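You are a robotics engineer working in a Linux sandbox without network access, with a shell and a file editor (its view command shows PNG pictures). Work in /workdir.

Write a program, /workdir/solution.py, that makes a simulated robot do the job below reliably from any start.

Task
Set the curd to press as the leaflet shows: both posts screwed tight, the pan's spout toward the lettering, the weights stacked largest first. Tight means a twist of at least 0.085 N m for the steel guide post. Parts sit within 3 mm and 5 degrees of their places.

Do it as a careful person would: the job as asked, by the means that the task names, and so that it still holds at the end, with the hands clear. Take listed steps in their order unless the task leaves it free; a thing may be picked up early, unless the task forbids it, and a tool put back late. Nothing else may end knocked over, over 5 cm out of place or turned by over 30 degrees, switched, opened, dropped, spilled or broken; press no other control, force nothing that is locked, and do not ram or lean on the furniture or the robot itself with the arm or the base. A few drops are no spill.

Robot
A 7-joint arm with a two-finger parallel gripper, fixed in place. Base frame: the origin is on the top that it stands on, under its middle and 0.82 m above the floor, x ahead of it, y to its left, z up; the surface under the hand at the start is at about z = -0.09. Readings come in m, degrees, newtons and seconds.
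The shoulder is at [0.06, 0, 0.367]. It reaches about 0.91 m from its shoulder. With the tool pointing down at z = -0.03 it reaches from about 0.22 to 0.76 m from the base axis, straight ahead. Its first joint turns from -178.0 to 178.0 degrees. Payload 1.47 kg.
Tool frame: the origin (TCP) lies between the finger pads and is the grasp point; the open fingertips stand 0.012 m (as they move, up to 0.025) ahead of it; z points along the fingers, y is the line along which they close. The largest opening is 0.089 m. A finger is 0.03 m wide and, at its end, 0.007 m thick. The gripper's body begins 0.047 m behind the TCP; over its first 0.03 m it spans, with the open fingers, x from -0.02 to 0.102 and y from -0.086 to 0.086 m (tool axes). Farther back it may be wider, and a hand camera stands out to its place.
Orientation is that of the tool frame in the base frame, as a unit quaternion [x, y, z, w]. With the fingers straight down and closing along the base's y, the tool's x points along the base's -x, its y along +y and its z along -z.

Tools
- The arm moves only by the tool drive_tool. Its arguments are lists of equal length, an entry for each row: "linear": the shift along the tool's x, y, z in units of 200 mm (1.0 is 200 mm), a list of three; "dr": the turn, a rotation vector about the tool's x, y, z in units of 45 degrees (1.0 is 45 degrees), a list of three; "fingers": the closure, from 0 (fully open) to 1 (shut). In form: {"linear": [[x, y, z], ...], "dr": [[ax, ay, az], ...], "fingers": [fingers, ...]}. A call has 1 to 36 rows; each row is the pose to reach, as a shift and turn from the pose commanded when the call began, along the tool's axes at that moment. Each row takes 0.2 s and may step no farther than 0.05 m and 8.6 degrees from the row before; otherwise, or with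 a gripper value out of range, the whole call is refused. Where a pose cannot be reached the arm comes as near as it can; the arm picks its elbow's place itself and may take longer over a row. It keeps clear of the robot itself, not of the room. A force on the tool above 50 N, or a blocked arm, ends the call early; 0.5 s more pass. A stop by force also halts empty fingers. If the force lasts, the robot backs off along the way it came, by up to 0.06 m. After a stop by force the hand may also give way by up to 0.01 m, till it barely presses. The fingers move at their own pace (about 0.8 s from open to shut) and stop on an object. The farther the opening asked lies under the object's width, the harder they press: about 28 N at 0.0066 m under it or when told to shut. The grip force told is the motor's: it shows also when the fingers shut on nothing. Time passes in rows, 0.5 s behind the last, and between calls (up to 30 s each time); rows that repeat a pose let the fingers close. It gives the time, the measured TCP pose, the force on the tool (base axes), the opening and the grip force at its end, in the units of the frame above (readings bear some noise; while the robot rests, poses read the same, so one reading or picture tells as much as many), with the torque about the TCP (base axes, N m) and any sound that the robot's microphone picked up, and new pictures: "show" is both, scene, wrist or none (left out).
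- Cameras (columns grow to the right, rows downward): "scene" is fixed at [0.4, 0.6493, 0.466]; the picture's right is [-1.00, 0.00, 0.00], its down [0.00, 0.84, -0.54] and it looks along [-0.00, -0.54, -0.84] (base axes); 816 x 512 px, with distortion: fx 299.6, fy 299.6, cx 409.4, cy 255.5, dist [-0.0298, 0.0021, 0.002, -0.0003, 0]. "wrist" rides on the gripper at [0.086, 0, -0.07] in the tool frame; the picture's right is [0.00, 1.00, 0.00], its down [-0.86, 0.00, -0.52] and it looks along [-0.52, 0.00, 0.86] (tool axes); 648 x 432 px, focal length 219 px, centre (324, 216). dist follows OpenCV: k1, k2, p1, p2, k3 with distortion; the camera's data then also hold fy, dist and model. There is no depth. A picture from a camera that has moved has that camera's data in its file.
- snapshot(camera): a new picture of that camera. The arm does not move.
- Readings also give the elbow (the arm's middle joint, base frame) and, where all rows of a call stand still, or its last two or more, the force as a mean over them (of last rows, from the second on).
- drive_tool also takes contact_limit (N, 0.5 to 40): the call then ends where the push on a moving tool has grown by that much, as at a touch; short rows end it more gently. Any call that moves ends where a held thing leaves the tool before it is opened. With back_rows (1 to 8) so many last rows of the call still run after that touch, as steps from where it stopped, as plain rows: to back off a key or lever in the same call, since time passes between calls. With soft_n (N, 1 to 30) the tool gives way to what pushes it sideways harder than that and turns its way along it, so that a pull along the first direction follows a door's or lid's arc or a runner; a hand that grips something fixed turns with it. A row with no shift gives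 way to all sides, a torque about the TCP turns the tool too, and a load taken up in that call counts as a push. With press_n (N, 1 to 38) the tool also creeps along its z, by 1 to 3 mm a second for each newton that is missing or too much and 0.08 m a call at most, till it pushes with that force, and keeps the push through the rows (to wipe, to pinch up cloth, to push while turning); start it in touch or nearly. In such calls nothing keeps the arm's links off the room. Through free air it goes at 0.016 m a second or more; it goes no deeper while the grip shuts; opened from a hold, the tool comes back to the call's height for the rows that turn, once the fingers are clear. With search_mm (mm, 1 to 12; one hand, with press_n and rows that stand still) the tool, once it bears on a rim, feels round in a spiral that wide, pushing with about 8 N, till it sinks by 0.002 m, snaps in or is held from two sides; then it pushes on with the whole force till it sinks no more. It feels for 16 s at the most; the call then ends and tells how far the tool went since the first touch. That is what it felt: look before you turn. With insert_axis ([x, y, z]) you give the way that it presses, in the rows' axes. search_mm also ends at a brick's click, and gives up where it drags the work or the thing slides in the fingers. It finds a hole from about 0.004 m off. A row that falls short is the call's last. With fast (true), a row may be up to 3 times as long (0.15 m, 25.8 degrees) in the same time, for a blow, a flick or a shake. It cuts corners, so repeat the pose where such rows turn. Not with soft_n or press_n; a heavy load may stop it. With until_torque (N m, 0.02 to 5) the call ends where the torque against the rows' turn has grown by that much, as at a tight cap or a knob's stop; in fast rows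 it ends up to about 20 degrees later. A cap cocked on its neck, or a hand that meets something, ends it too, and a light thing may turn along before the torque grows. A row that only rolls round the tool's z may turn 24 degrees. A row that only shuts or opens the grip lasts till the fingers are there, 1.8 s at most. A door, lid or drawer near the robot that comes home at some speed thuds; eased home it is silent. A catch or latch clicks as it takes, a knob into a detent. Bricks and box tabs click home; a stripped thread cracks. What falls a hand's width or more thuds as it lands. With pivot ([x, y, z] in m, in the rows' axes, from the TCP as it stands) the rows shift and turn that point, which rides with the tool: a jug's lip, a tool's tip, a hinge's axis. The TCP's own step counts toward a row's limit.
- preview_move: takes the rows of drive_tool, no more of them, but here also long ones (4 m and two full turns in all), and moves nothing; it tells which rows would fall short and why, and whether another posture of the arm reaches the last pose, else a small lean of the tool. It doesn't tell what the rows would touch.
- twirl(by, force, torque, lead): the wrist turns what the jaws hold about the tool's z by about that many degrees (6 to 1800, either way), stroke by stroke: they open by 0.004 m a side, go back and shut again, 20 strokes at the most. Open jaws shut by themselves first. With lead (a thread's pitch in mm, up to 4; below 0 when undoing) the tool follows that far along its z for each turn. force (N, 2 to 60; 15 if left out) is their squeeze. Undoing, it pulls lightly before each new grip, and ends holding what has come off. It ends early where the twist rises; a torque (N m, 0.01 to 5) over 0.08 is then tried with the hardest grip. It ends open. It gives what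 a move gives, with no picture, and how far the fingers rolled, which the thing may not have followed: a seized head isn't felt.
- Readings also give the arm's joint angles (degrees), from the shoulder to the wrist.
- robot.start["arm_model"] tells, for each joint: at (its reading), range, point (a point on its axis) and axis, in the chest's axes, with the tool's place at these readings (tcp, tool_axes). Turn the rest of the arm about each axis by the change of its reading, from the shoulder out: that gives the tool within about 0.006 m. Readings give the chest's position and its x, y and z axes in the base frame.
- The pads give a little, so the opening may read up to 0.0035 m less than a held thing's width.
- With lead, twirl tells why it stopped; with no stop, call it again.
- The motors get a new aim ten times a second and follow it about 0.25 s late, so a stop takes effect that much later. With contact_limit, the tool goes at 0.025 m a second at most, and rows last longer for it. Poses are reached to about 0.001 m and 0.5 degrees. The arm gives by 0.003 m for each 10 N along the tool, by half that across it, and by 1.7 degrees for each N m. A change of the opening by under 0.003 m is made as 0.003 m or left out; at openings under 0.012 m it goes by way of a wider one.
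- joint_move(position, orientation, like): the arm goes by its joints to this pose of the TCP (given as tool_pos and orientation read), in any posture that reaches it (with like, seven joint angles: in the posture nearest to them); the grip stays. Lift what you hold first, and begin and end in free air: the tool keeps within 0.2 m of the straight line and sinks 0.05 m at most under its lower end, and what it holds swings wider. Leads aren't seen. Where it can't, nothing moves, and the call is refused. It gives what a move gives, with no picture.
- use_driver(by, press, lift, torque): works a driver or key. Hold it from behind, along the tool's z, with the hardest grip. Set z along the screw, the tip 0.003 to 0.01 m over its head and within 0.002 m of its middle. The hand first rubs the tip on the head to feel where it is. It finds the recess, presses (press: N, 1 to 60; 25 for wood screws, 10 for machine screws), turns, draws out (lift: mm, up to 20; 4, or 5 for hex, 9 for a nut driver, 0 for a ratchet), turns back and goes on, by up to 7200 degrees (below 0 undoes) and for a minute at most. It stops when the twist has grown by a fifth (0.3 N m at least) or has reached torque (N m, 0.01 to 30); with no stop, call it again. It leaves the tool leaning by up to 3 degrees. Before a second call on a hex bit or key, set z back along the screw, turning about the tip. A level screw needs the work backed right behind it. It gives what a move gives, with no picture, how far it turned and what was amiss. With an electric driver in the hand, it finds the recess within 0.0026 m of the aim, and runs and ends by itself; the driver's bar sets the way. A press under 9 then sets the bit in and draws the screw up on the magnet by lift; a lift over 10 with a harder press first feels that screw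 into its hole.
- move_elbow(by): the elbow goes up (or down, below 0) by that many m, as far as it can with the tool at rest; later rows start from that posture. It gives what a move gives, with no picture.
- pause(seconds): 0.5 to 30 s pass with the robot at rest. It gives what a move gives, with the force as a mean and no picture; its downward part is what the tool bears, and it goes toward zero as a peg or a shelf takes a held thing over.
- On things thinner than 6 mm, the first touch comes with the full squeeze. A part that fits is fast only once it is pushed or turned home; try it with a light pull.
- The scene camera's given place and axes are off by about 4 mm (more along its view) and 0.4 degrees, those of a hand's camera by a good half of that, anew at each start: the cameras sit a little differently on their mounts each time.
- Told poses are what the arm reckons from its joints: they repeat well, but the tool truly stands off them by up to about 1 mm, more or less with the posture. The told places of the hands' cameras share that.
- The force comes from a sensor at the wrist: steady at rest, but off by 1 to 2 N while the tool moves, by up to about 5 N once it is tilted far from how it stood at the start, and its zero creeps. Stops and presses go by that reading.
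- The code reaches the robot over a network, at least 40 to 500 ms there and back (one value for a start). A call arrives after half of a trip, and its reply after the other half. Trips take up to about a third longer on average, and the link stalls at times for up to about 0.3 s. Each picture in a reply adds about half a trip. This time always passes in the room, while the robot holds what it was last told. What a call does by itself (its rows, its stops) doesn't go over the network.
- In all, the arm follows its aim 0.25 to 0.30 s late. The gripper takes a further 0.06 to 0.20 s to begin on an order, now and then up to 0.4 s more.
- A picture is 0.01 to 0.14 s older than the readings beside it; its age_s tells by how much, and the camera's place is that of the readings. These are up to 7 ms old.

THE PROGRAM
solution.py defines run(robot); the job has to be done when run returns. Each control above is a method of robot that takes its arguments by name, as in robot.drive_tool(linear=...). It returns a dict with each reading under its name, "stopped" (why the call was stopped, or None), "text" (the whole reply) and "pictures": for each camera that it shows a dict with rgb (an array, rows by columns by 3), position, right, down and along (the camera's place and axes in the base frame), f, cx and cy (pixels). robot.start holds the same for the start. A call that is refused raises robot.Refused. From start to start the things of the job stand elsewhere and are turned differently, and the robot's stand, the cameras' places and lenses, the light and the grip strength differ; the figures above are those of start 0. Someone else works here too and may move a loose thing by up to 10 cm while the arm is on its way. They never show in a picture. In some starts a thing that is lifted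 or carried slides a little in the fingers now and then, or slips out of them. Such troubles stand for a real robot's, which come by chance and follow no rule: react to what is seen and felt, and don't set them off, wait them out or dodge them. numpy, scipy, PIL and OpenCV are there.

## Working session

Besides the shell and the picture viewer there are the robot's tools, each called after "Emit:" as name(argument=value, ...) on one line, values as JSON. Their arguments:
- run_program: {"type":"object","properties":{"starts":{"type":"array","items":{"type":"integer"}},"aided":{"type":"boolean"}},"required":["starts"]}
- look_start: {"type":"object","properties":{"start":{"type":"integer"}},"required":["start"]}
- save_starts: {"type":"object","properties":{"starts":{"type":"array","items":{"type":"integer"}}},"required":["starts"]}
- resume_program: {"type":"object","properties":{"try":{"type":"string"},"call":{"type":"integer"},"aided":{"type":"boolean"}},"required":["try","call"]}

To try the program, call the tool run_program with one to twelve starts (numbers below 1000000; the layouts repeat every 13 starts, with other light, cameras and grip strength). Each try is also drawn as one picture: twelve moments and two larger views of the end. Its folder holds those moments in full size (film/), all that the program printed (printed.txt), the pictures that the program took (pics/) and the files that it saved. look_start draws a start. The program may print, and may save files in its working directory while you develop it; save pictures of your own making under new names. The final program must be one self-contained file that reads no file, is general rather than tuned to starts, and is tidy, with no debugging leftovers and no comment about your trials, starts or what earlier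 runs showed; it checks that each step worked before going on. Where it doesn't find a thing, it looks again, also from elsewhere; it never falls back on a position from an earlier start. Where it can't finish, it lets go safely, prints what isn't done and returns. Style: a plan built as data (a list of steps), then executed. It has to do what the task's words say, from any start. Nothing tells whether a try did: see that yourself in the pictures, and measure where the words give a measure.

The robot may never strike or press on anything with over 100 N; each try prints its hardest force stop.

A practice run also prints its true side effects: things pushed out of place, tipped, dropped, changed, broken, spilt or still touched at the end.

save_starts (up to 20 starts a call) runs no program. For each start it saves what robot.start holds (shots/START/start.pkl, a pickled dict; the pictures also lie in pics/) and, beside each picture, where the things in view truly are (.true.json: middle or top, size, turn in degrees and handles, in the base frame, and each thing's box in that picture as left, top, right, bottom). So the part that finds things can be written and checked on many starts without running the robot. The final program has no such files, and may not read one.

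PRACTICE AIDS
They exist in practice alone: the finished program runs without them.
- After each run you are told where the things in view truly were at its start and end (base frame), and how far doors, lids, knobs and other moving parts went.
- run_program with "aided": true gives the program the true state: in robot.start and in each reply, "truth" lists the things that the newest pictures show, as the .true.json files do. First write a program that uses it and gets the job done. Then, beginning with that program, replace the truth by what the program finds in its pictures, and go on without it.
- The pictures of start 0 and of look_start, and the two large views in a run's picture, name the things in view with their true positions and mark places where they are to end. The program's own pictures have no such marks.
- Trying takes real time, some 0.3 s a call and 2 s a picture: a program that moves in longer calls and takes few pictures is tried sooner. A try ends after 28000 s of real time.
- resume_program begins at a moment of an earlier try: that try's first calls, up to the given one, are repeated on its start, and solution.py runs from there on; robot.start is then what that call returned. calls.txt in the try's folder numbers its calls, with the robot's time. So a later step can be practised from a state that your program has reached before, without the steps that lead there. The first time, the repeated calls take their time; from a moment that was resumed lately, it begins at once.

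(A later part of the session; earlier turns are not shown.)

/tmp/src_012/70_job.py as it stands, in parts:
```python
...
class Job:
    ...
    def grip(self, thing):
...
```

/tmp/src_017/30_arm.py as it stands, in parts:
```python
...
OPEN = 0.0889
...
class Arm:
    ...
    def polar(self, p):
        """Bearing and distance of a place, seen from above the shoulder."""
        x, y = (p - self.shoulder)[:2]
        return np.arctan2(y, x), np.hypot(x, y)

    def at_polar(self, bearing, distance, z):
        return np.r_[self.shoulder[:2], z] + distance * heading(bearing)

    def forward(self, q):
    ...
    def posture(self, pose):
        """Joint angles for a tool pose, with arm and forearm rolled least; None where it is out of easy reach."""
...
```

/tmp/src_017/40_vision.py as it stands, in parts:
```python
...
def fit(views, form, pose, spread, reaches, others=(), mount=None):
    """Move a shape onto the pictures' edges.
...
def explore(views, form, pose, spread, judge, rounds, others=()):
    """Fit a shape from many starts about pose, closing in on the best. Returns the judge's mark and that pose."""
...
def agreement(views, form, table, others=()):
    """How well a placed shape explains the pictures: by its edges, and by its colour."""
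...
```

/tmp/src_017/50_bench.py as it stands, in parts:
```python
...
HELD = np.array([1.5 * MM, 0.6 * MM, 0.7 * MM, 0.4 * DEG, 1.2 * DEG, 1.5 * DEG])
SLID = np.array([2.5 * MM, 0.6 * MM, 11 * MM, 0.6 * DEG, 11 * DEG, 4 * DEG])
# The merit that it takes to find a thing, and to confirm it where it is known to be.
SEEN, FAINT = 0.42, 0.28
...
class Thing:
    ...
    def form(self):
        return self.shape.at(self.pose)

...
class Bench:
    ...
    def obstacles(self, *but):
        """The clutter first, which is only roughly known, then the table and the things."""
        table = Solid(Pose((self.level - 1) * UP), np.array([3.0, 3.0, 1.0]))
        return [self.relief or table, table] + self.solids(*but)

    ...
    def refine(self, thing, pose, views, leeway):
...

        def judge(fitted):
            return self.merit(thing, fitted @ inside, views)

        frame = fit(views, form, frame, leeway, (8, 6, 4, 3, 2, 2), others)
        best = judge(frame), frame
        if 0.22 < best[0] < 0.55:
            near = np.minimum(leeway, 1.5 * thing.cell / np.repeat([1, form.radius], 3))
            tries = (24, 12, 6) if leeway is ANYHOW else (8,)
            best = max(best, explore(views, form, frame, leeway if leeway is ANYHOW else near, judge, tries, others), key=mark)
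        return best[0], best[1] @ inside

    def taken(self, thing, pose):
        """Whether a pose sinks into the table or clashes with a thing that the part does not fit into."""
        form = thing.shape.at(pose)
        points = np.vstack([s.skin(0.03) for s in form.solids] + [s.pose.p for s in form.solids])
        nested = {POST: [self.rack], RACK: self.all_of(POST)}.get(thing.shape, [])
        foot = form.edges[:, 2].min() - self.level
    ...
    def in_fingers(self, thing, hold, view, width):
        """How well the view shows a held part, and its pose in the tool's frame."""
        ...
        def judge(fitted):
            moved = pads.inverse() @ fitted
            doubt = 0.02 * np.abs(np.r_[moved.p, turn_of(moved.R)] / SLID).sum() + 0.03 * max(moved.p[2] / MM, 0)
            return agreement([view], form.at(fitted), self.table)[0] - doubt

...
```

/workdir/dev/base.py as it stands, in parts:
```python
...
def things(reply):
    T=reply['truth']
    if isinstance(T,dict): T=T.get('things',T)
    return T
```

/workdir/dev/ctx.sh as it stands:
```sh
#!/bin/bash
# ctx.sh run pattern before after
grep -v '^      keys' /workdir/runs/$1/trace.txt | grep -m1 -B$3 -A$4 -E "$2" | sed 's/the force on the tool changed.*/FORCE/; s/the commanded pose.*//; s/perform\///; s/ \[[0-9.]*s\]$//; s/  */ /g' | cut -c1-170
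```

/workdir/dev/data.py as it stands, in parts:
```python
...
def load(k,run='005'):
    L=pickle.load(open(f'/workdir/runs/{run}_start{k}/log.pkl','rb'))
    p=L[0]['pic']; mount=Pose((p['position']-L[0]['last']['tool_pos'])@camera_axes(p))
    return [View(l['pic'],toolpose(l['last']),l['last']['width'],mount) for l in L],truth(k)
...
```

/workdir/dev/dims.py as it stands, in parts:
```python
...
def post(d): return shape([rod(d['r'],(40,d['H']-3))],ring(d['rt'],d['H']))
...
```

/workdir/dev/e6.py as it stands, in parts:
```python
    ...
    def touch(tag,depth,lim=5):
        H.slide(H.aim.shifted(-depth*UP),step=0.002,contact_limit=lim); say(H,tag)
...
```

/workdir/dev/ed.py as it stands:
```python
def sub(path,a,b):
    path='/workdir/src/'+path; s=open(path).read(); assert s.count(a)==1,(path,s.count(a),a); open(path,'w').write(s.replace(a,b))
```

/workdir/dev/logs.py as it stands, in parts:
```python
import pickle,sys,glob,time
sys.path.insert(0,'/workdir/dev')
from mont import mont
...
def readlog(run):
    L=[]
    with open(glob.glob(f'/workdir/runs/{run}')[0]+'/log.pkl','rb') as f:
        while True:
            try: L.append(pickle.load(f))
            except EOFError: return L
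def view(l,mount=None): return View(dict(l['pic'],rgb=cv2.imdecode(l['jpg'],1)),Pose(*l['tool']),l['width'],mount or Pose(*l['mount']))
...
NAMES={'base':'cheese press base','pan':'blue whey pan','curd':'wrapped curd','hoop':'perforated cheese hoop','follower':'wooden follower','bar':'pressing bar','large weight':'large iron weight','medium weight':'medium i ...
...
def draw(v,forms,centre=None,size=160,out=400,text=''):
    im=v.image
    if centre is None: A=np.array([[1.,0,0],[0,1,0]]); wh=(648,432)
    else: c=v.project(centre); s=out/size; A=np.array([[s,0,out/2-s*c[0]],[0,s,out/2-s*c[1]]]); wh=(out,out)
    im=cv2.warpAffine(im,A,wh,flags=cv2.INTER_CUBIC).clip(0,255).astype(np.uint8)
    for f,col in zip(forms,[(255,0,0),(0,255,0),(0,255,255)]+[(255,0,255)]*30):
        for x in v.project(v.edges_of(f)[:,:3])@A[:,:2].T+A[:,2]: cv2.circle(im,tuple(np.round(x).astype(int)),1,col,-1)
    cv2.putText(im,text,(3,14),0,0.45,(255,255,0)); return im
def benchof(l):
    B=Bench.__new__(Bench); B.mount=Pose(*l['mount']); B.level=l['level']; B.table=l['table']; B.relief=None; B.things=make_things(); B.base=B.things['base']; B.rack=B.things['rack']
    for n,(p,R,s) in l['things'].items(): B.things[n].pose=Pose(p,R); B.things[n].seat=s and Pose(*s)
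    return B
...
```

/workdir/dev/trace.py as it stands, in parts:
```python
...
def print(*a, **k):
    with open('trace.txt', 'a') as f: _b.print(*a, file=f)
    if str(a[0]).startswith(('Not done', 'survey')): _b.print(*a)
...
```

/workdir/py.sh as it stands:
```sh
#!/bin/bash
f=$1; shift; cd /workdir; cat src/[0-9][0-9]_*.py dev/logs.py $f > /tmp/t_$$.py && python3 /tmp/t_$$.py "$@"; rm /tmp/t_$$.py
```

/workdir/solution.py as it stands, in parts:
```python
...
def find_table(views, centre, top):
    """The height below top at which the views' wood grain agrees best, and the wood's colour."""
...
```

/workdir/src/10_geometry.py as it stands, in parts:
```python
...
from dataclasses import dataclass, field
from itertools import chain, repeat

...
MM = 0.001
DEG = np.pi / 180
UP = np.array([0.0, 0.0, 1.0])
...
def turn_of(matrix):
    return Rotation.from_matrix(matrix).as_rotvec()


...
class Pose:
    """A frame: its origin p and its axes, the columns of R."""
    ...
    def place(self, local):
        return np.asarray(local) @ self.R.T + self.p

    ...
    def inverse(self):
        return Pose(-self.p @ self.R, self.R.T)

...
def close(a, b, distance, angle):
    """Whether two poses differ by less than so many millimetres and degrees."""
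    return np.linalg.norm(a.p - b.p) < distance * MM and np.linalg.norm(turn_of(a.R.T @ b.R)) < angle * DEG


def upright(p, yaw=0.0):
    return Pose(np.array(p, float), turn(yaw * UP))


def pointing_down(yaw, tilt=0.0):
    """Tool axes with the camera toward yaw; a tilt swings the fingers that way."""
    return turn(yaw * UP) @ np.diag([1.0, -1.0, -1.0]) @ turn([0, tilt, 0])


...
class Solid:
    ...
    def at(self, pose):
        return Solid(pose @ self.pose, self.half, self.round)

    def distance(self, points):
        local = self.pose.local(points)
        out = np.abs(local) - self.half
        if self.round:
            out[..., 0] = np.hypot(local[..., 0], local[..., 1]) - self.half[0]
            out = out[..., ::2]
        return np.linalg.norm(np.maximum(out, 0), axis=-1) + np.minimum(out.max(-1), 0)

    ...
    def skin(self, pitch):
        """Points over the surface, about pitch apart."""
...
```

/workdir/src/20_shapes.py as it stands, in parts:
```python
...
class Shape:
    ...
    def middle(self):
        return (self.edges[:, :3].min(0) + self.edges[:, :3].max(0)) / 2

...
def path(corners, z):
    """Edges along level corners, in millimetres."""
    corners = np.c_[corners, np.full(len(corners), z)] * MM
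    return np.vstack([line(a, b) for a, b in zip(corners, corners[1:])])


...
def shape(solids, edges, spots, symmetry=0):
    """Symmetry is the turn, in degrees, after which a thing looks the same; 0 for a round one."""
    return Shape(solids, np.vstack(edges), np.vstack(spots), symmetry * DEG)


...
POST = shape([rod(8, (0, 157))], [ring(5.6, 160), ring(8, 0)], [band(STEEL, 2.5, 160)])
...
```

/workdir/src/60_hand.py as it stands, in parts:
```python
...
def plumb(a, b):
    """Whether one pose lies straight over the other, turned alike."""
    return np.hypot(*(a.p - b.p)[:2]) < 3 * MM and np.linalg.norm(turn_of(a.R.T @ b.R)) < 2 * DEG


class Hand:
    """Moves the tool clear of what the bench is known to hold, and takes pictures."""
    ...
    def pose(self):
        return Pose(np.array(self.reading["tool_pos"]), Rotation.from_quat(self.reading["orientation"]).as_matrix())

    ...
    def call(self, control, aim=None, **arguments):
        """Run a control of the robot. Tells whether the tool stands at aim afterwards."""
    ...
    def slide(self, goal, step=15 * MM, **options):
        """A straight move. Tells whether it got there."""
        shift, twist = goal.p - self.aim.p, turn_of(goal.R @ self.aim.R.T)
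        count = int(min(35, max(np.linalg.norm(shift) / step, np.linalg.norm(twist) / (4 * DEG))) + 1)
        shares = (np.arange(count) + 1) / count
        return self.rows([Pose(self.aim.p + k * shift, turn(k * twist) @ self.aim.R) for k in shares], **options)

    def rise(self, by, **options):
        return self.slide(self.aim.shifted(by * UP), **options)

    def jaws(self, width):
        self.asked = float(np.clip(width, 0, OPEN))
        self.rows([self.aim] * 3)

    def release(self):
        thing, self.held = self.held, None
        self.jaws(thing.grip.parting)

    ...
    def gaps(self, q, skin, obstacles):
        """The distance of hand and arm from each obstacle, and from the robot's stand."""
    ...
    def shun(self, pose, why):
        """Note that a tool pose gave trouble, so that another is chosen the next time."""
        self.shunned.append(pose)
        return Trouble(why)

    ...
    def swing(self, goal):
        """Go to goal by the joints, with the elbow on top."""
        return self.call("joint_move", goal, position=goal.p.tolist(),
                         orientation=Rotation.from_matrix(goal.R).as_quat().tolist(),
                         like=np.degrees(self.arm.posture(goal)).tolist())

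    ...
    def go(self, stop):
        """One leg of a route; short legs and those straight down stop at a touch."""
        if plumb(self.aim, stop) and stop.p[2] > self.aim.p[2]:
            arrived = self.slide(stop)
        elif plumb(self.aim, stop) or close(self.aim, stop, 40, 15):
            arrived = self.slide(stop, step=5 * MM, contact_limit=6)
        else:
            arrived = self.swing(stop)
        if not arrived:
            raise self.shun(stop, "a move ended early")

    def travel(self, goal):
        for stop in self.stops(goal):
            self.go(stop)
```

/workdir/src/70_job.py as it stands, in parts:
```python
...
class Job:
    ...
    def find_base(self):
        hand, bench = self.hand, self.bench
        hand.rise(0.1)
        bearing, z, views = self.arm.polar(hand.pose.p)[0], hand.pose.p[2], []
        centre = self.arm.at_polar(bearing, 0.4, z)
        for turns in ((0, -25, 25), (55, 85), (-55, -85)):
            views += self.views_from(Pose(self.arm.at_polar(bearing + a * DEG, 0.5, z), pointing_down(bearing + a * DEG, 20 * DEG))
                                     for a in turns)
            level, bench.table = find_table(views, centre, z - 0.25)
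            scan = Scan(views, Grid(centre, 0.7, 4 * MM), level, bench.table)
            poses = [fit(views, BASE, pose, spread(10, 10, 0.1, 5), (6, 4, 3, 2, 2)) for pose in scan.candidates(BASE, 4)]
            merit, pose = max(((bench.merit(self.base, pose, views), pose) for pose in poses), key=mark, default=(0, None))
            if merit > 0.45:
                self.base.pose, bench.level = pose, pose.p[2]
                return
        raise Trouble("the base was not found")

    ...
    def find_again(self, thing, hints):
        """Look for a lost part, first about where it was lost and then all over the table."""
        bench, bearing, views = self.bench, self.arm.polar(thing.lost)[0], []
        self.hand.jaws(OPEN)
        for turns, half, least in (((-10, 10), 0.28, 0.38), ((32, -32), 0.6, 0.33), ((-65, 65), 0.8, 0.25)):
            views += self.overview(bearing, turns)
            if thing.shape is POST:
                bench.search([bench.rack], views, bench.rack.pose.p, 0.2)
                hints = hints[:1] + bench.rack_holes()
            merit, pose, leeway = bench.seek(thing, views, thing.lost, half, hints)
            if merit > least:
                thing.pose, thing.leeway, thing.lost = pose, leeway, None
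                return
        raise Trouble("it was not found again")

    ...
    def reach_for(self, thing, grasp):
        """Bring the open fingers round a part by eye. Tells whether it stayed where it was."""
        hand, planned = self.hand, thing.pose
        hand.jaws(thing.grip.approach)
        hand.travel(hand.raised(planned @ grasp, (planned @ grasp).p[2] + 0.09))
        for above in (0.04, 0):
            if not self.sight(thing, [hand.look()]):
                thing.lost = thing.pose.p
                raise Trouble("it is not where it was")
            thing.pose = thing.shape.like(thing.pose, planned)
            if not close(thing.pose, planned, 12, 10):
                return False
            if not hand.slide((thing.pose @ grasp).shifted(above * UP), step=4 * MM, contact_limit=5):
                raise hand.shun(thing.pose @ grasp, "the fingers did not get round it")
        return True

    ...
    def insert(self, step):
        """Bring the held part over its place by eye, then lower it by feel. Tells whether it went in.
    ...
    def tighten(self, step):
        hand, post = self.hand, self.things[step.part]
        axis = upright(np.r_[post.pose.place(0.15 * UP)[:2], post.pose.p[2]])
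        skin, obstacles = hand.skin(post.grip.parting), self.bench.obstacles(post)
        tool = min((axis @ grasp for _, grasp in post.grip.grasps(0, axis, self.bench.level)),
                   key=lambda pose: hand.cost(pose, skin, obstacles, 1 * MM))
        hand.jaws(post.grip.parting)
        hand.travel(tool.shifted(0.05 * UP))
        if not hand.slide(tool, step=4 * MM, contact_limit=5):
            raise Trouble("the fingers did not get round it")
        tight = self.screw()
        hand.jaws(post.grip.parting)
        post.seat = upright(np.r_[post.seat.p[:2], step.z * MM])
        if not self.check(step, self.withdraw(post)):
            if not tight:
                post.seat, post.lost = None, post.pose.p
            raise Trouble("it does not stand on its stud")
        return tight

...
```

```bash
cd /workdir && dev/ctx.sh 018_start48 "lower: False" 14 22 | grep -v view; echo; dev/ctx.sh 018_start37 "lower: False" 24 16 | grep -v view; dev/ctx.sh 018_start40 "ended early" 4 8;  grep -n "joint_move" runs/018_start40/calls.txt | awk '$2>440 && $2<460'
```

```text
 in_fingers: hoop 0.47 hold [ 0.3 -0. 65.4] [-0.5 -0. ] err [0.6 0.8 2.8] lean 0.8/0
 in_fingers: hoop 0.48 hold [ 0.3 -0.1 65.5] [-0.5 -0. ] err [ 0.5 -0.2 2.7] lean 0.9/0
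 follow_press: 0.84 err [0.9 0.5 0.2] lean 0.1/0 yaw 0.6
 492.1 drive insert/align p [487.7 320.8 50.7] miss [-0.5 -0.6 -0.7] F [0.5, -0.4, -0.6] w 60.0 g 26.3 
 in_fingers: hoop 0.56 hold [ 0.3 -0. 65.5] [-0.5 -0.1] err [ 0.5 -0.1 3.2] lean 0.2/1
 follow_press: 0.82 err [0.8 0.3 0.3] lean 0.1/0 yaw 0.5
 493.8 drive insert/align p [487.9 321.3 51.6] miss [-0.3 0.1 0.1] F [0.4, -0.4, -0.5] w 60.0 g 26.2 
 496.0 drive insert/lower p [488.4 321.5 42.7] miss [0.2 0.3 0.2] F [0.2, -0.1, -0.1] w 60.0 g 26.5 
 498.6 drive insert/lower p [488.2 321.4 5.1] miss [ 0. 0.2 -0.3] F [-0.1, -0.4, -0.5] w 60.0 g 26.2 
 500.5 drive insert/lower p [488.5 321.4 4.2] miss [0.3 0.2 7.4] F [0.1, -0.1, 0.1] w 60.0 g 26.3 NOT OK stopped in row 6: FORCE
 501.9 drive insert/lower p [488.5 321.4 4.2] miss [0. 0. 7.7] F [0.3, -0.1, 0.6] w 60.0 g 26.3 NOT OK stopped in row 4: FORCE
 504.8 drive insert/lower p [488.1 321.5 55.6] miss [-0.4 0.1 0. ] F [-0.1, -0.1, -0.3] w 60.0 g 25.9 
 lower: False above 54.1
 506.0 drive insert/carry p [487.8 321.2 77.4] miss [-0.3 0.1 -0.4] F [0.4, -0.2, -0.4] w 60.0 g 25.8 
 in_fingers: hoop 0.49 hold [ 0.4 -0.1 65.5] [-0.6 -0. ] err [0.2 0.3 2.9] lean 0.4/1
 in_fingers: hoop 0.48 hold [ 0.4 -0.1 65.5] [-0.6 -0. ] err [0.2 0.3 3.9] lean 0.4/1
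 follow_press: 0.80 err [0.6 0.3 0.5] lean 0.1/0 yaw 0.6
 509.7 drive insert/align p [488. 321.2 51.7] miss [-0. 0. 0.] F [-0.3, -0.4, -0.6] w 60.0 g 26.7 
 in_fingers: hoop 0.53 hold [ 0.5 -0.1 65.5] [-0.7 -0. ] err [0.5 0.3 3.2] lean 0.3/1
 follow_press: 0.84 err [0.9 0.5 0.6] lean 0.1/0 yaw 0.6
 511.3 drive insert/align p [488. 321.2 52. ] miss [-0.3 -0.1 0.2] F [-0.2, -0.4, -0.5] w 60.0 g 26.1 
 513.5 drive insert/lower p [488. 321.3 42.6] miss [-0.3 0. -0.2] F [-0.3, -0.4, -0.5] w 60.0 g 25.8 
 516.2 drive insert/lower p [488.4 321.5 5.9] miss [ 0.1 0.2 -0.1] F [0.7, -0.4, 0.0] w 60.0 g 26.7 
 517.7 drive insert/lower p [488.6 321.6 4.4] miss [0.3 0.3 7.5] F [-0.4, -0.1, 0.8] w 60.0 g 26.4 NOT OK stopped in row 5: FORCE
 519.2 drive insert/lower p [488.7 321.6 4.4] miss [0.1 0. 7.6] F [-0.4, -0.2, 1.0] w 60.0 g 26.3 NOT OK stopped in row 4: FORCE
 522.0 drive insert/lower p [487.7 320.7 55.8] miss [-1. -0.9 -0.2] F [0.1, -0.4, -0.1] w 60.0 g 27.0 
 lower: False above 54.0
 523.2 drive insert/carry p [487.3 320.4 77.4] miss [-1. -0.8 -0.4] F [0.4, -0.1, -0.3] w 60.0 g 26.3 
 in_fingers: hoop 0.48 hold [ 0.4 -0.1 65.5] [-0.7 -0.1] err [0.8 0.5 2.9] lean 0.2/1
 in_fingers: hoop 0.50 hold [ 0.5 -0.1 65.5] [-0.8 -0.1] err [0.9 0.5 2.9] lean 0.2/1

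 234.0 drive place/take p [270. 539.4 62.3] miss [0.3 0. 0.2] F [-0.3, 0.3, -0.1] w 16.0 g 24.0 
 236.8 drive place/take p [269.4 539.9 107. ] miss [-0.3 0.5 -0.1] F [0.0, 0.4, -2.3] w 16.0 g 23.7 
 in_fingers: second post 0.71 hold [ -0.4 -0.4 142.3] [0.4 0.1] err [0.2 0.9 1.7] lean 0.6/0
 238.4 drive insert/carry p [269.5 540. 132.4] miss [0.1 0.1 0.4] F [-0.3, 0.2, -2.2] w 16.0 g 24.1 
 in_fingers: second post 0.76 hold [ -1.7 -0.4 144.6] [-0.3 0.2] err [-0.2 -2.2 -0.2] lean 0.2/0
 241.7 joint insert/carry p [379.7 280.4 131.8] miss [-0.3 1.1 -0.2] F [-0.3, -0.1, -2.5] w 16.0 g 24.5 
 in_fingers: second post 0.63 hold [-12. -0.4 147.9] [3.9 0.2] err [-3.2 -2.9 -0.3] lean 3.4/1 SLID
 243.8 drive insert/carry p [381.3 282.3 127.7] miss [-0.5 1.5 0. ] F [-0.2, 0.0, -2.5] w 16.0 g 24.2 
 in_fingers: second post 0.65 hold [-11.7 -0.4 147.9] [3.8 0.1] err [-3.1 -2.8 -0.6] lean 0.1/2
 in_fingers: second post 0.63 hold [-10.8 -0.3 147.9] [3.5 0.1] err [-2.8 -2.5 -0.6] lean 0.3/2
 follow_press: 0.86 err [-0.9 -0.5 0.2] lean 0.0/0 yaw -0.5
 248.1 drive insert/align p [381.9 280.9 102.7] miss [0.4 0.5 0.7] F [-0.4, 0.0, -2.3] w 16.0 g 23.9 
 in_fingers: second post 0.56 hold [ -9.7 -0.3 148. ] [3.1 0.1] err [-1.7 -1.6 -0.6] lean 0.7/2
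 follow_press: 0.91 err [-0.6 -0.6 0.2] lean 0.0/0 yaw -0.5
 249.9 drive insert/align p [382.2 280.7 102.1] miss [0.4 0.5 0.2] F [0.0, 0.1, -2.4] w 16.0 g 23.9 
 252.0 drive insert/lower p [381.9 280.2 96.8] miss [0.1 0. 2. ] F [-0.3, 0.0, -2.5] w 16.0 g 24.2 NOT OK stopped in row 6: FORCE
 253.4 drive insert/lower p [382. 280.2 96.8] miss [0.1 0. 1.9] F [-0.5, 0.1, -1.6] w 16.0 g 23.9 NOT OK stopped in row 2: FORCE
 254.5 drive insert/lower p [382.2 279.9 105.8] miss [ 0.2 -0.3 -0.3] F [-0.2, 0.3, -2.6] w 16.0 g 24.3 
 lower: False above 14.9
 255.8 drive insert/carry p [381.7 280. 127.5] miss [-0.1 -0.2 -0.1] F [-0.4, 0.3, -2.4] w 16.0 g 23.7 
 in_fingers: second post 0.62 hold [ -8.5 -0.3 148. ] [2.7 0.1] err [-2. -1.8 -0.8] lean 0.5/1
 in_fingers: second post 0.65 hold [ -6.9 -0.3 148.1] [2.1 0.1] err [-1.4 -1.3 -0.8] lean 1.1/1
 follow_press: 0.88 err [-0.4 -0.7 0. ] lean 0.0/0 yaw -0.5
 259.6 drive insert/align p [381.4 280.1 101.7] miss [-0.5 0.1 -0. ] F [-0.5, 0.2, -2.3] w 16.0 g 24.2 
 in_fingers: second post 0.64 hold [ -6.5 -0.4 148.1] [1.9 0.1] err [-1.3 -1. -0.5] lean 0.6/1
 follow_press: 0.90 err [-0.8 -0.6 -0. ] lean 0.0/0 yaw -0.5
 261.4 drive insert/align p [381.5 280.2 101.9] miss [0. 0.2 0.2] F [-0.6, 0.2, -2.3] w 16.0 g 23.7 
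 263.3 drive insert/lower p [381.4 280. 94.7] miss [-0.1 0. 0.2] F [-0.3, 0.4, -2.3] w 16.0 g 24.0 
 265.7 drive insert/lower p [381. 279.6 89.7] miss [-0.5 -0.4 4.2] F [-0.2, 0.2, -3.1] w 16.0 g 24.5 NOT OK stopped in row 8: FORCE
 lower: True above -1.0
 267.2 drive attempt/place p [381.2 280.3 89.8] miss [0.2 0.7 0.1] F [-0.2, 0.3, 0.1] w 28.5 g 0.1 
 268.9 drive place/withdraw p [381.6 279.7 151.4] miss [ 0.6 0.1 -0. ] F [-0.5, 0.2, -0.3] w 28.5 g 0.1 
 445.9 drive place/take p [480.3 482.1 -10.6] miss [-0.7 -0.6 -0.4] F [0.5, 0.2, -0.2] w 46.0 g 2.0 
 view 45
 in_fingers: curd 0.80 hold [ 0.4 -0. 34.4] [-0.4 -0. ] err [ 0.2 -0.7 0. ] lean 0.1/0
 450.2 drive insert/carry p [480.4 482.1 40.9] miss [ 0.1 0. -73.5] F [0.6, 0.2, 0.2] w 45.6 g 2.8 NOT OK short 
place curd: a move ended early
 453.2 drive attempt/back_off p [479.9 482.1 90.8] miss [-0.5 0. -0.1] F [0.7, 0.6, 0.1] w 45.6 g 1.6 
 attempt: place curd try 1 NOT DONE t=453
 454.9 drive insert/carry p [479.6 481.9 108.8] miss [-0.3 -0.2 0. ] F [0.5, 0.5, -0.1] w 45.6 g 2.6 
 view 46
 in_fingers: curd 0.29 hold [ 1.8 -0. 34.5] [-0.7 -0. ] err [0.1 0.3 2.3] lean 0.3/0
 458.0 joint insert/carry p [524.1 172.2 109.3] miss [0.1 0.2 0.5] F [0.3, 0.2, 0.2] w 45.6 g 2.2 
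 view 47
 in_fingers: curd 0.44 hold [ 2.3 -0.1 34.6] [-0.2 -0. ] err [ 2.1 -0.2 2.7] lean 0.3/0
143:143 458.0 s joint_move
```

```bash
cd /workdir && cat > dev/t_a.py <<'E'
class R: start=pickle.load(open('/workdir/shots/54/start.pkl','rb'))
J=Job(R); H=J.hand; A=J.arm
qa=np.radians(R.start['joint angles']); P=H.pose; b=A.polar(P.p)[0]
for a in (0,-25,25):
    G=Pose(A.at_polar(b+a*DEG,0.5,P.p[2]),pointing_down(b+a*DEG,20*DEG)); qb=A.posture(G)
    way=np.linspace(qa,qb,30); tcp=np.array([A.forward(q)[0].p for q in way])
    print(qb/DEG,'sink',tcp[:,2].min()-P.p[2],'dev',np.linalg.norm(tcp-np.linspace(P.p,G.p,30),axis=1).max(),np.min([H.gaps(q,H.skin(OPEN),J.bench.obstacles()) for q in way],axis=0))
L=readlog('018_start51'); ims=[]
for i,l in enumerate(L):
    if l['held']=='pan' and 540<l['time']<550:
        B=benchof(l); v=view(l); th=B.things['pan']; hold=Pose(*l['hold'])
        for k in (1,3):
            SLID[4]=11*k*DEG; t0=time.time(); m,h=B.in_fingers(th,hold,v,l['width']); print(i,k,m,h.p/MM,(v.tool@h).lean/DEG,time.time()-t0)
            ims.append(draw(v,[th.shape.at(v.tool@h)]))
cv2.imwrite('/tmp/a.png',np.vstack([np.hstack(ims[k:k+2]) for k in range(0,len(ims),2)])[...,::-1])
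E
./py.sh dev/t_a.py
```

```text
[ -7.04   0.16  -0.   136.68   0.01  23.16  -0.02] sink -0.12281034826079046 dev 0.14290391588097198 [0.22 0.22 0.34 0.23]
[-32.04   0.16  -0.   136.68   0.01  23.16  -0.02] sink -0.1228103482607763 dev 0.14104728033733027 [0.22 0.22 0.33 0.23]
[ 17.96   0.16  -0.   136.68   0.01  23.16  -0.02] sink -0.12281034826077669 dev 0.1363595394447664 [0.22 0.22 0.34 0.23]
51 1 0.2403824960147899 [ 1.76 46.05 57.39] 27.333510143655104 1.3781440258026123
51 3 0.7154073127242185 [-7.67 45.8  59.33] 40.555285303901655 1.3956811428070068
52 1 0.2070145952436772 [21.55 45.82 41.11] 0.2820342680341915 1.3084673881530762
52 3 0.4853381868154826 [-12.23  45.82  57.97] 48.49511179633609 1.2986211776733398
```

View /tmp/a.png

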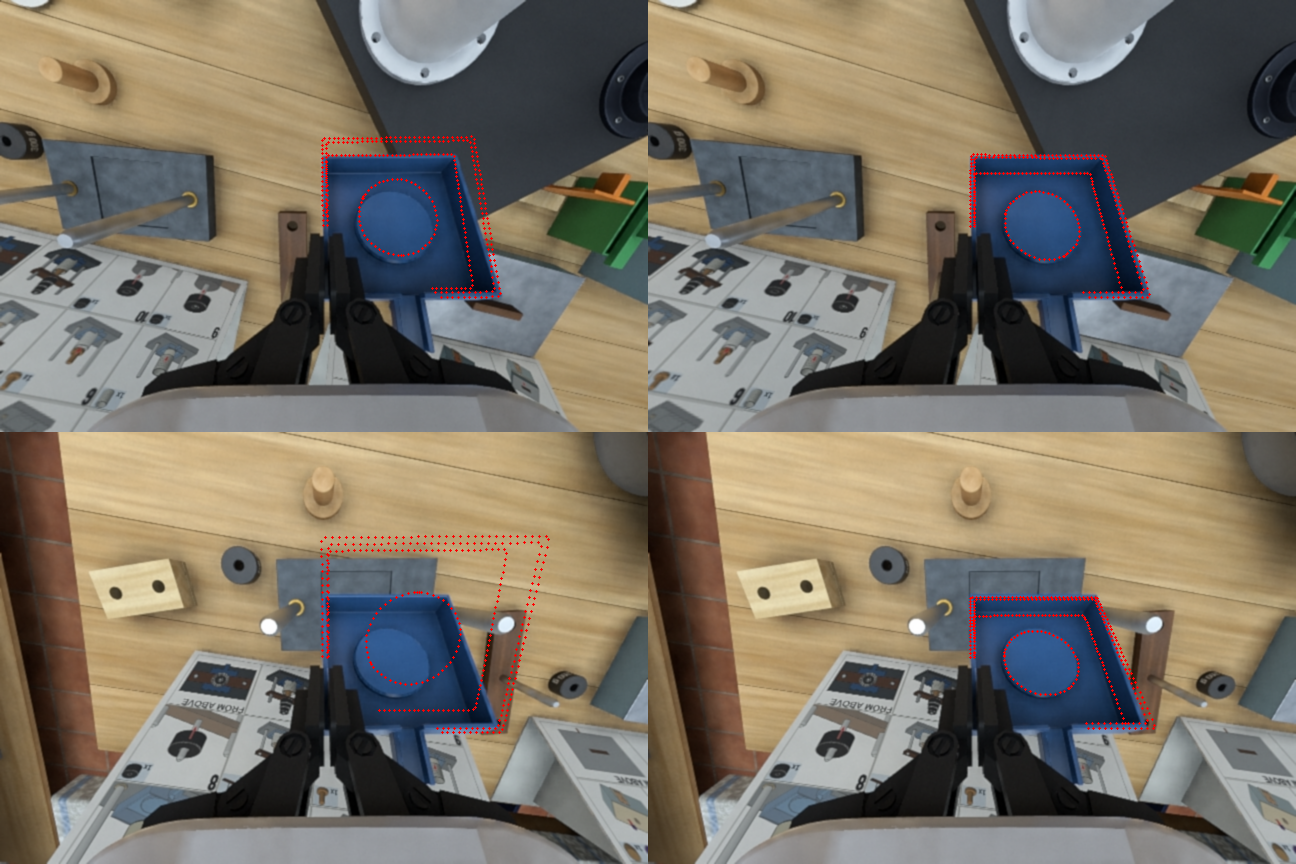

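```bash
cd /workdir && cat dev/t_hold.py && cat > dev/t_hold2.py <<'E'
# replay in_fingers along each hold of the runs, carrying the estimate on; error statistics per part
from collections import defaultdict
E=defaultdict(list)
for pat in sys.argv[1:]:
  for d in sorted(glob.glob('/workdir/runs/'+pat)):
    run=d.split('/')[-1]
    try: L=readlog(run)
    except Exception: continue
    hold=None; prev=None
    for i,l in enumerate(L):
        if not l['held']: prev=None; continue
        if 'regard' not in l['where']: continue
        B=benchof(l); th=B.things[l['held']]; v=view(l)
        if prev!=l['held']: hold=Pose(*l['hold'])
        prev=l['held']; m,h=B.in_fingers(th,hold,v,l['width'])
        if m>=0.25: hold=h
        P=v.tool@hold; mid=P.place([0,-0.013 if th.name=='pan' else 0,th.shape.edges[:,2].max()/2])
        c=[t for t in l['truth'] if t['name']==NAMES[th.name]]
        if not c: continue
        t=min(c,key=lambda t:np.linalg.norm(mid-t['centre'])); e=(mid-t['centre'])/MM
        E[th.name.split()[-1]].append((np.hypot(*e[:2]),abs(e[2]),m,run,i))
    del L
for n,r in E.items():
    a=np.array([x[:3] for x in r]); print(n,len(a),'xy',np.percentile(a[:,0],[50,90,97]),'z',np.percentile(a[:,1],[50,90,97]),'merit',np.percentile(a[:,2],[3,10,50]),'bad',sum((a[:,0]>2.5)|(a[:,1]>2.5)),sorted({x[3][2:] for x in r if x[0]>2.5 or x[1]>2.5}))
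E
(time ./py.sh dev/t_hold2.py '018_*' ) > /tmp/h0.txt 2>&1 &
sleep 3
python3 - <<'E'
import sys; sys.path.insert(0,'/workdir/dev')
from ed import sub
f='50_bench.py'
sub(f,'''        def judge(fitted):
            moved = pads.inverse() @ fitted
            doubt = 0.02 * np.abs(np.r_[moved.p, turn_of(moved.R)] / SLID).sum() + 0.03 * max(moved.p[2] / MM, 0)
            return agreement([view], form.at(fitted), self.table)[0] - doubt

        fitted = fit([view], form, pads, HELD, (6, 4, 3, 2, 2))
        best = judge(fitted), fitted
        if best[0] < 0.7:
            slid = explore([view], form, pads @ Pose(-0.011 * UP), SLID, judge, (90, 30, 12))
            if slid[0] > best[0] + 0.08 and not close(slid[1], pads, 3, 3):
                best = slid
''','''        def judge(fitted):
            """A part slides or swings down in the fingers rather than up."""
            moved = pads.inverse() @ fitted
            swung_up = np.diff([abs(np.arctan2(*-pose.place(form.middle)[::2] * (1, 1))) for pose in (Pose(0 * UP), Pose(0 * UP, moved.R))])[0]
            doubt = 0.02 * np.abs(np.r_[moved.p, turn_of(moved.R)] / SLID).sum() + 0.03 * max(moved.p[2] / MM, 0)
            doubt += np.clip(swung_up * np.linalg.norm(form.middle[::2]) / 0.05, 0, 0.1)
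            return agreement([view], form.at(fitted), self.table)[0] - doubt

        fits = [(drop, fit([view], form, pads @ Pose(-drop * MM * UP), HELD, (6, 4, 3, 2, 2))) for drop in (0, 2.5, 5)]
        best = max(((judge(fitted) - 0.01 * drop, fitted) for drop, fitted in fits), key=mark)
        for leeway, enough in ((SLID, 0.7), (SWUNG, 0.45)):
            if best[0] < enough:
                slid = explore([view], form, pads @ Pose(-0.011 * UP), leeway, judge, (90, 30, 12))
                if slid[0] > best[0] + 0.08 and not close(slid[1], pads, 3, 3):
                    best = slid
''')
sub(f,'''# The merit that it takes''','''SWUNG = SLID * (1, 1, 1, 1, 3, 1)
# The merit that it takes''')
E
(time ./py.sh dev/t_hold2.py '018_*' ) > /tmp/h1.txt 2>&1; wait; cat /tmp/h0.txt /tmp/h1.txt
```

```text
import collections
S=collections.defaultdict(list)
for run in sys.argv[1:]:
    L=readlog(run)
    for i,l in enumerate(L):
        if l['held'] and 'regard' in l['where']:
            B=benchof(l); v=view(l); th=B.things[l['held']]; hold=Pose(*l['hold']); t0=time.time()
            e,h=B.in_fingers(th,hold,v,l['width']); P=v.tool@h
            c=[t for t in l['truth'] if t['name']==NAMES[th.name]]
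            if not c: continue
            mid=P.place([0,-0.013 if th.name=='pan' else 0,th.shape.edges[:,2].max()/2]); t=min(c,key=lambda t:np.linalg.norm(mid-t['centre']))
            err=(mid-t['centre'])/MM; S[th.name.split()[-1]].append(e)
            if np.abs(err).max()>2 or abs(P.lean/DEG-t['tilt'])>2 or not close(h,hold,2,2): print(run,i,th.name,'%.2f'%e,'moved',(h.p-hold.p)/MM,'err',err,'lean %.1f/%d'%(P.lean/DEG,t['tilt']),'%.1fs'%(time.time()-t0))
for n in S: print(n,np.percentile(S[n],[0,10,50,100]))
post 137 xy [0.75 1.58 2.37] z [0.65 1.77 2.95] merit [0.56 0.62 0.68] bad 15 ['8_start37', '8_start49']
pan 78 xy [0.79 1.38 1.75] z [0.62 1.95 2.41] merit [0.64 0.81 0.86] bad 2 ['8_start51']
curd 67 xy [0.8  1.33 1.75] z [0.71 2.11 2.7 ] merit [0.47 0.57 0.74] bad 3 ['8_start40', '8_start49']
hoop 80 xy [0.65 1.12 1.46] z [1.06 3.28 3.53] merit [0.47 0.48 0.84] bad 24 ['8_start48', '8_start49', '8_start55']
follower 67 xy [0.65 1.15 1.36] z [0.45 2.08 2.77] merit [0.65 0.68 0.73] bad 6 ['8_start49']
bar 66 xy [0.57 0.94 1.22] z [0.56 1.59 2.2 ] merit [0.77 0.8  0.84] bad 2 ['8_start49']
weight 193 xy [0.67 1.23 1.57] z [0.8  1.56 2.41] merit [0.58 0.61 0.7 ] bad 5 ['8_start49']

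real	2m29.018s
user	2m24.414s
sys	0m0.436s
post 137 xy [0.75 1.46 2.45] z [0.76 2.12 2.95] merit [0.55 0.6  0.68] bad 15 ['8_start37', '8_start49', '8_start51']
pan 78 xy [0.76 1.38 1.67] z [0.53 1.86 2.24] merit [0.68 0.81 0.86] bad 1 ['8_start51']
curd 67 xy [0.74 1.12 1.43] z [0.38 1.6  2.25] merit [0.57 0.64 0.77] bad 2 ['8_start49']
hoop 80 xy [0.62 1.09 1.23] z [0.83 2.4  3.22] merit [0.78 0.81 0.84] bad 8 ['8_start48', '8_start49', '8_start55']
follower 67 xy [0.65 1.15 1.36] z [0.45 2.08 2.77] merit [0.65 0.68 0.73] bad 6 ['8_start49']
bar 66 xy [0.57 0.94 1.22] z [0.56 1.59 2.2 ] merit [0.77 0.79 0.84] bad 2 ['8_start49']
weight 193 xy [0.69 1.27 1.57] z [0.71 1.46 2.14] merit [0.58 0.62 0.71] bad 3 ['8_start49']

real	2m21.966s
user	2m17.843s
sys	0m0.344s
```

```bash
cd /workdir && cat > dev/t_a.py <<'E'
L=readlog('018_start37'); ims=[]; hold=None
for i,l in enumerate(L):
    if l['held']=='second post' and 230<l['time']<246:
        B=benchof(l); v=view(l); th=B.things['second post']; hold=hold or Pose(*l['hold'])
        m,hold=B.in_fingers(th,hold,v,l['width']); P=v.tool@hold; mid=P.place([0,0,.08]); t=min([t for t in l['truth'] if 'guide post' in t['name']],key=lambda t:np.linalg.norm(mid-t['centre']))
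        T=upright(np.array(t['centre'])-0.08*UP)
        print(i,m,hold.p/MM,P.lean/DEG,t['tilt'],(mid-t['centre'])/MM,agreement([v],POST.at(P),B.table)[0],agreement([v],POST.at(T),B.table)[0])
        ims.append(draw(v,[th.shape.at(P)],P.place([0,0,.1]),size=220,out=520))
cv2.imwrite('/tmp/a.png',np.hstack(ims[:3])[...,::-1])
E
./py.sh dev/t_a.py
```

```text
26 0.7068743312967648 [ -0.41  -0.37 142.25] 0.5668456304760685 0 [0.2  0.93 1.74] 0.7265108775288073 0.7496348771352664
27 0.7604104391041604 [ -1.66  -0.41 144.6 ] 0.23292074622786585 0 [-0.21 -2.17 -0.2 ] 0.7967275549899618 0.49489637480766063
28 0.5310344190413402 [ -2.8   -0.52 149.48] 0.6351126332049527 1 [-0.31 -0.7  -1.71] 0.6018686678634735 0.5286873575418942
29 0.5906373273448048 [ -3.78  -0.53 149.41] 3.5583664895801825 2 [-0.79 -0.96 -1.78] 0.5969745822007522 0.37916870806163866
30 0.6218788766408174 [ -4.67  -0.47 149.37] 3.232793043439212 2 [-1.13 -1.23 -1.77] 0.6257889893278177 0.3799270140115792
```

View /tmp/a.png

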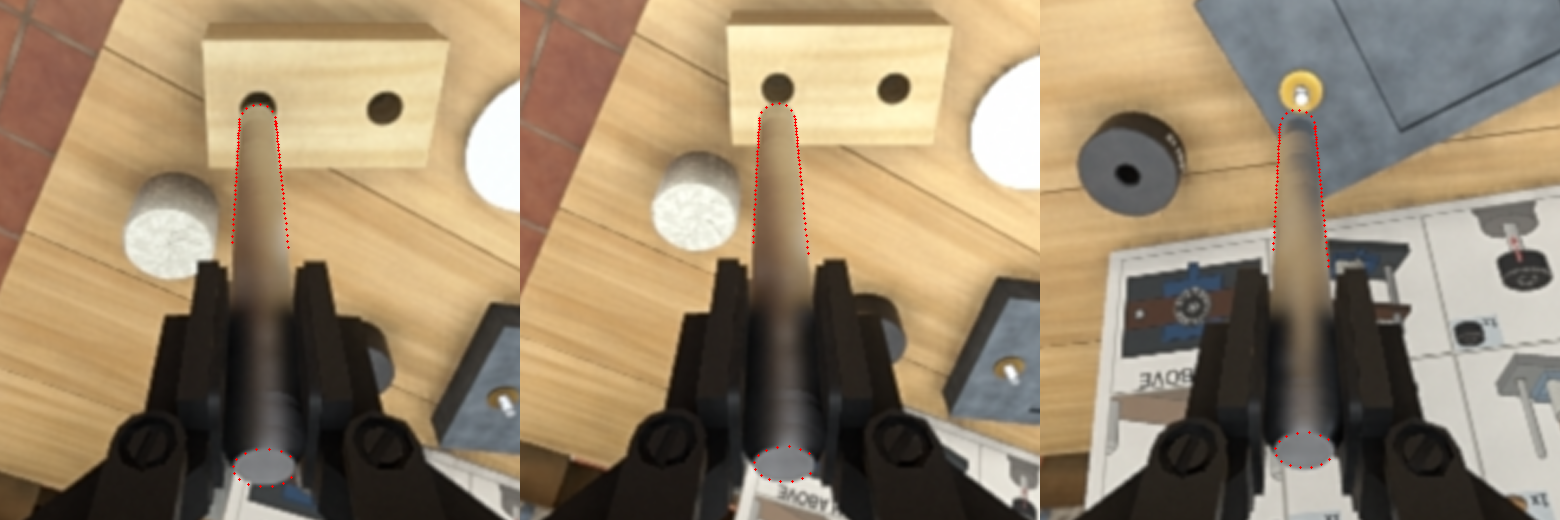

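```bash
cd /workdir && python3 - <<'E'
import sys; sys.path.insert(0,'/workdir/dev')
from ed import sub
f='50_bench.py'
sub(f,'''            swung_up = np.diff([abs(np.arctan2(*-pose.place(form.middle)[::2] * (1, 1))) for pose in (Pose(0 * UP), Pose(0 * UP, moved.R))])[0]
''','''            swung_out = abs(moved.R[0] @ form.middle) - abs(form.middle[0])
''')
sub(f,"np.clip(swung_up * np.linalg.norm(form.middle[::2]) / 0.05, 0, 0.1)","np.clip(0.02 * swung_out / MM, 0, 0.1)")
f='60_hand.py'
sub(f,'''    def release(self):''','''    def open(self, width):
        """Set the empty fingers to an opening, first rising till there is room for it."""
        points, solids = self.pose.place(self.skin(width)), self.bench.solids()
        cramped = (any(s.distance(points + by * UP).min() < 4 * MM for s in solids) for by in np.arange(12) * 0.02)
        by = 0.02 * sum(takewhile(bool, cramped))
        if by and width > self.width:
            self.rise(by)
        self.jaws(width)

    def release(self):''')
sub(f,'''        """One leg of a route; short legs and those straight down stop at a touch."""
        if plumb(self.aim, stop) and stop.p[2] > self.aim.p[2]:
            arrived = self.slide(stop)
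        elif plumb(self.aim, stop) or close(self.aim, stop, 40, 15):
            arrived = self.slide(stop, step=5 * MM, contact_limit=6)
        else:
            arrived = self.swing(stop)
        if not arrived:
            raise self.shun(stop, "a move ended early")
''','''        """One leg of a route; short legs and those straight down stop at a touch. It is resumed if nothing stopped it."""
        for _ in range(3):
            if plumb(self.aim, stop) and stop.p[2] > self.aim.p[2]:
                arrived = self.slide(stop)
            elif plumb(self.aim, stop) or close(self.aim, stop, 40, 15):
                arrived = self.slide(stop, step=5 * MM, contact_limit=6)
            else:
                arrived = self.swing(stop)
            if arrived:
                return
            if self.stopped or np.linalg.norm(self.reading["force"]) > 6:
                break
        raise self.shun(stop, "a move ended early")
''')
sub('10_geometry.py','import chain, repeat','import chain, repeat, takewhile')
f='70_job.py'
sub(f,'''        hand.rise(0.1)
''','''        hand.rise(0.1)
        hand.call("move_elbow", by=0.2)
''')
sub(f,'''            level, bench.table = find_table(''','''            if len(views) < 2:
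                continue
            level, bench.table = find_table(''')
sub(f,"        self.hand.jaws(OPEN)\n","        self.hand.open(OPEN)\n")
sub(f,'''        hand.jaws(thing.grip.approach)
        hand.travel(''','''        hand.open(thing.grip.approach)
        hand.travel(''')
sub(f,'''        hand.jaws(post.grip.parting)
        hand.travel(''','''        hand.open(post.grip.parting)
        hand.travel(''')
E
./build.sh trace; cat >> solution.py <<'E'
def run(robot):
    job=Job(robot); h=job.hand
    _b.print(h.reading['joint angles'])
    try: job.find_base()
    finally: _b.print(open('trace.txt').read()[:1500])
_c2=Hand.call
def _c3(self,control,aim=None,**a):
    ok=_c2(self,control,aim,**a)
    if control=='move_elbow': print(self.reading['joint angles'],self.reading['text'][:200])
    return ok
Hand.call=_c3
E
```

```text
(no output)
```

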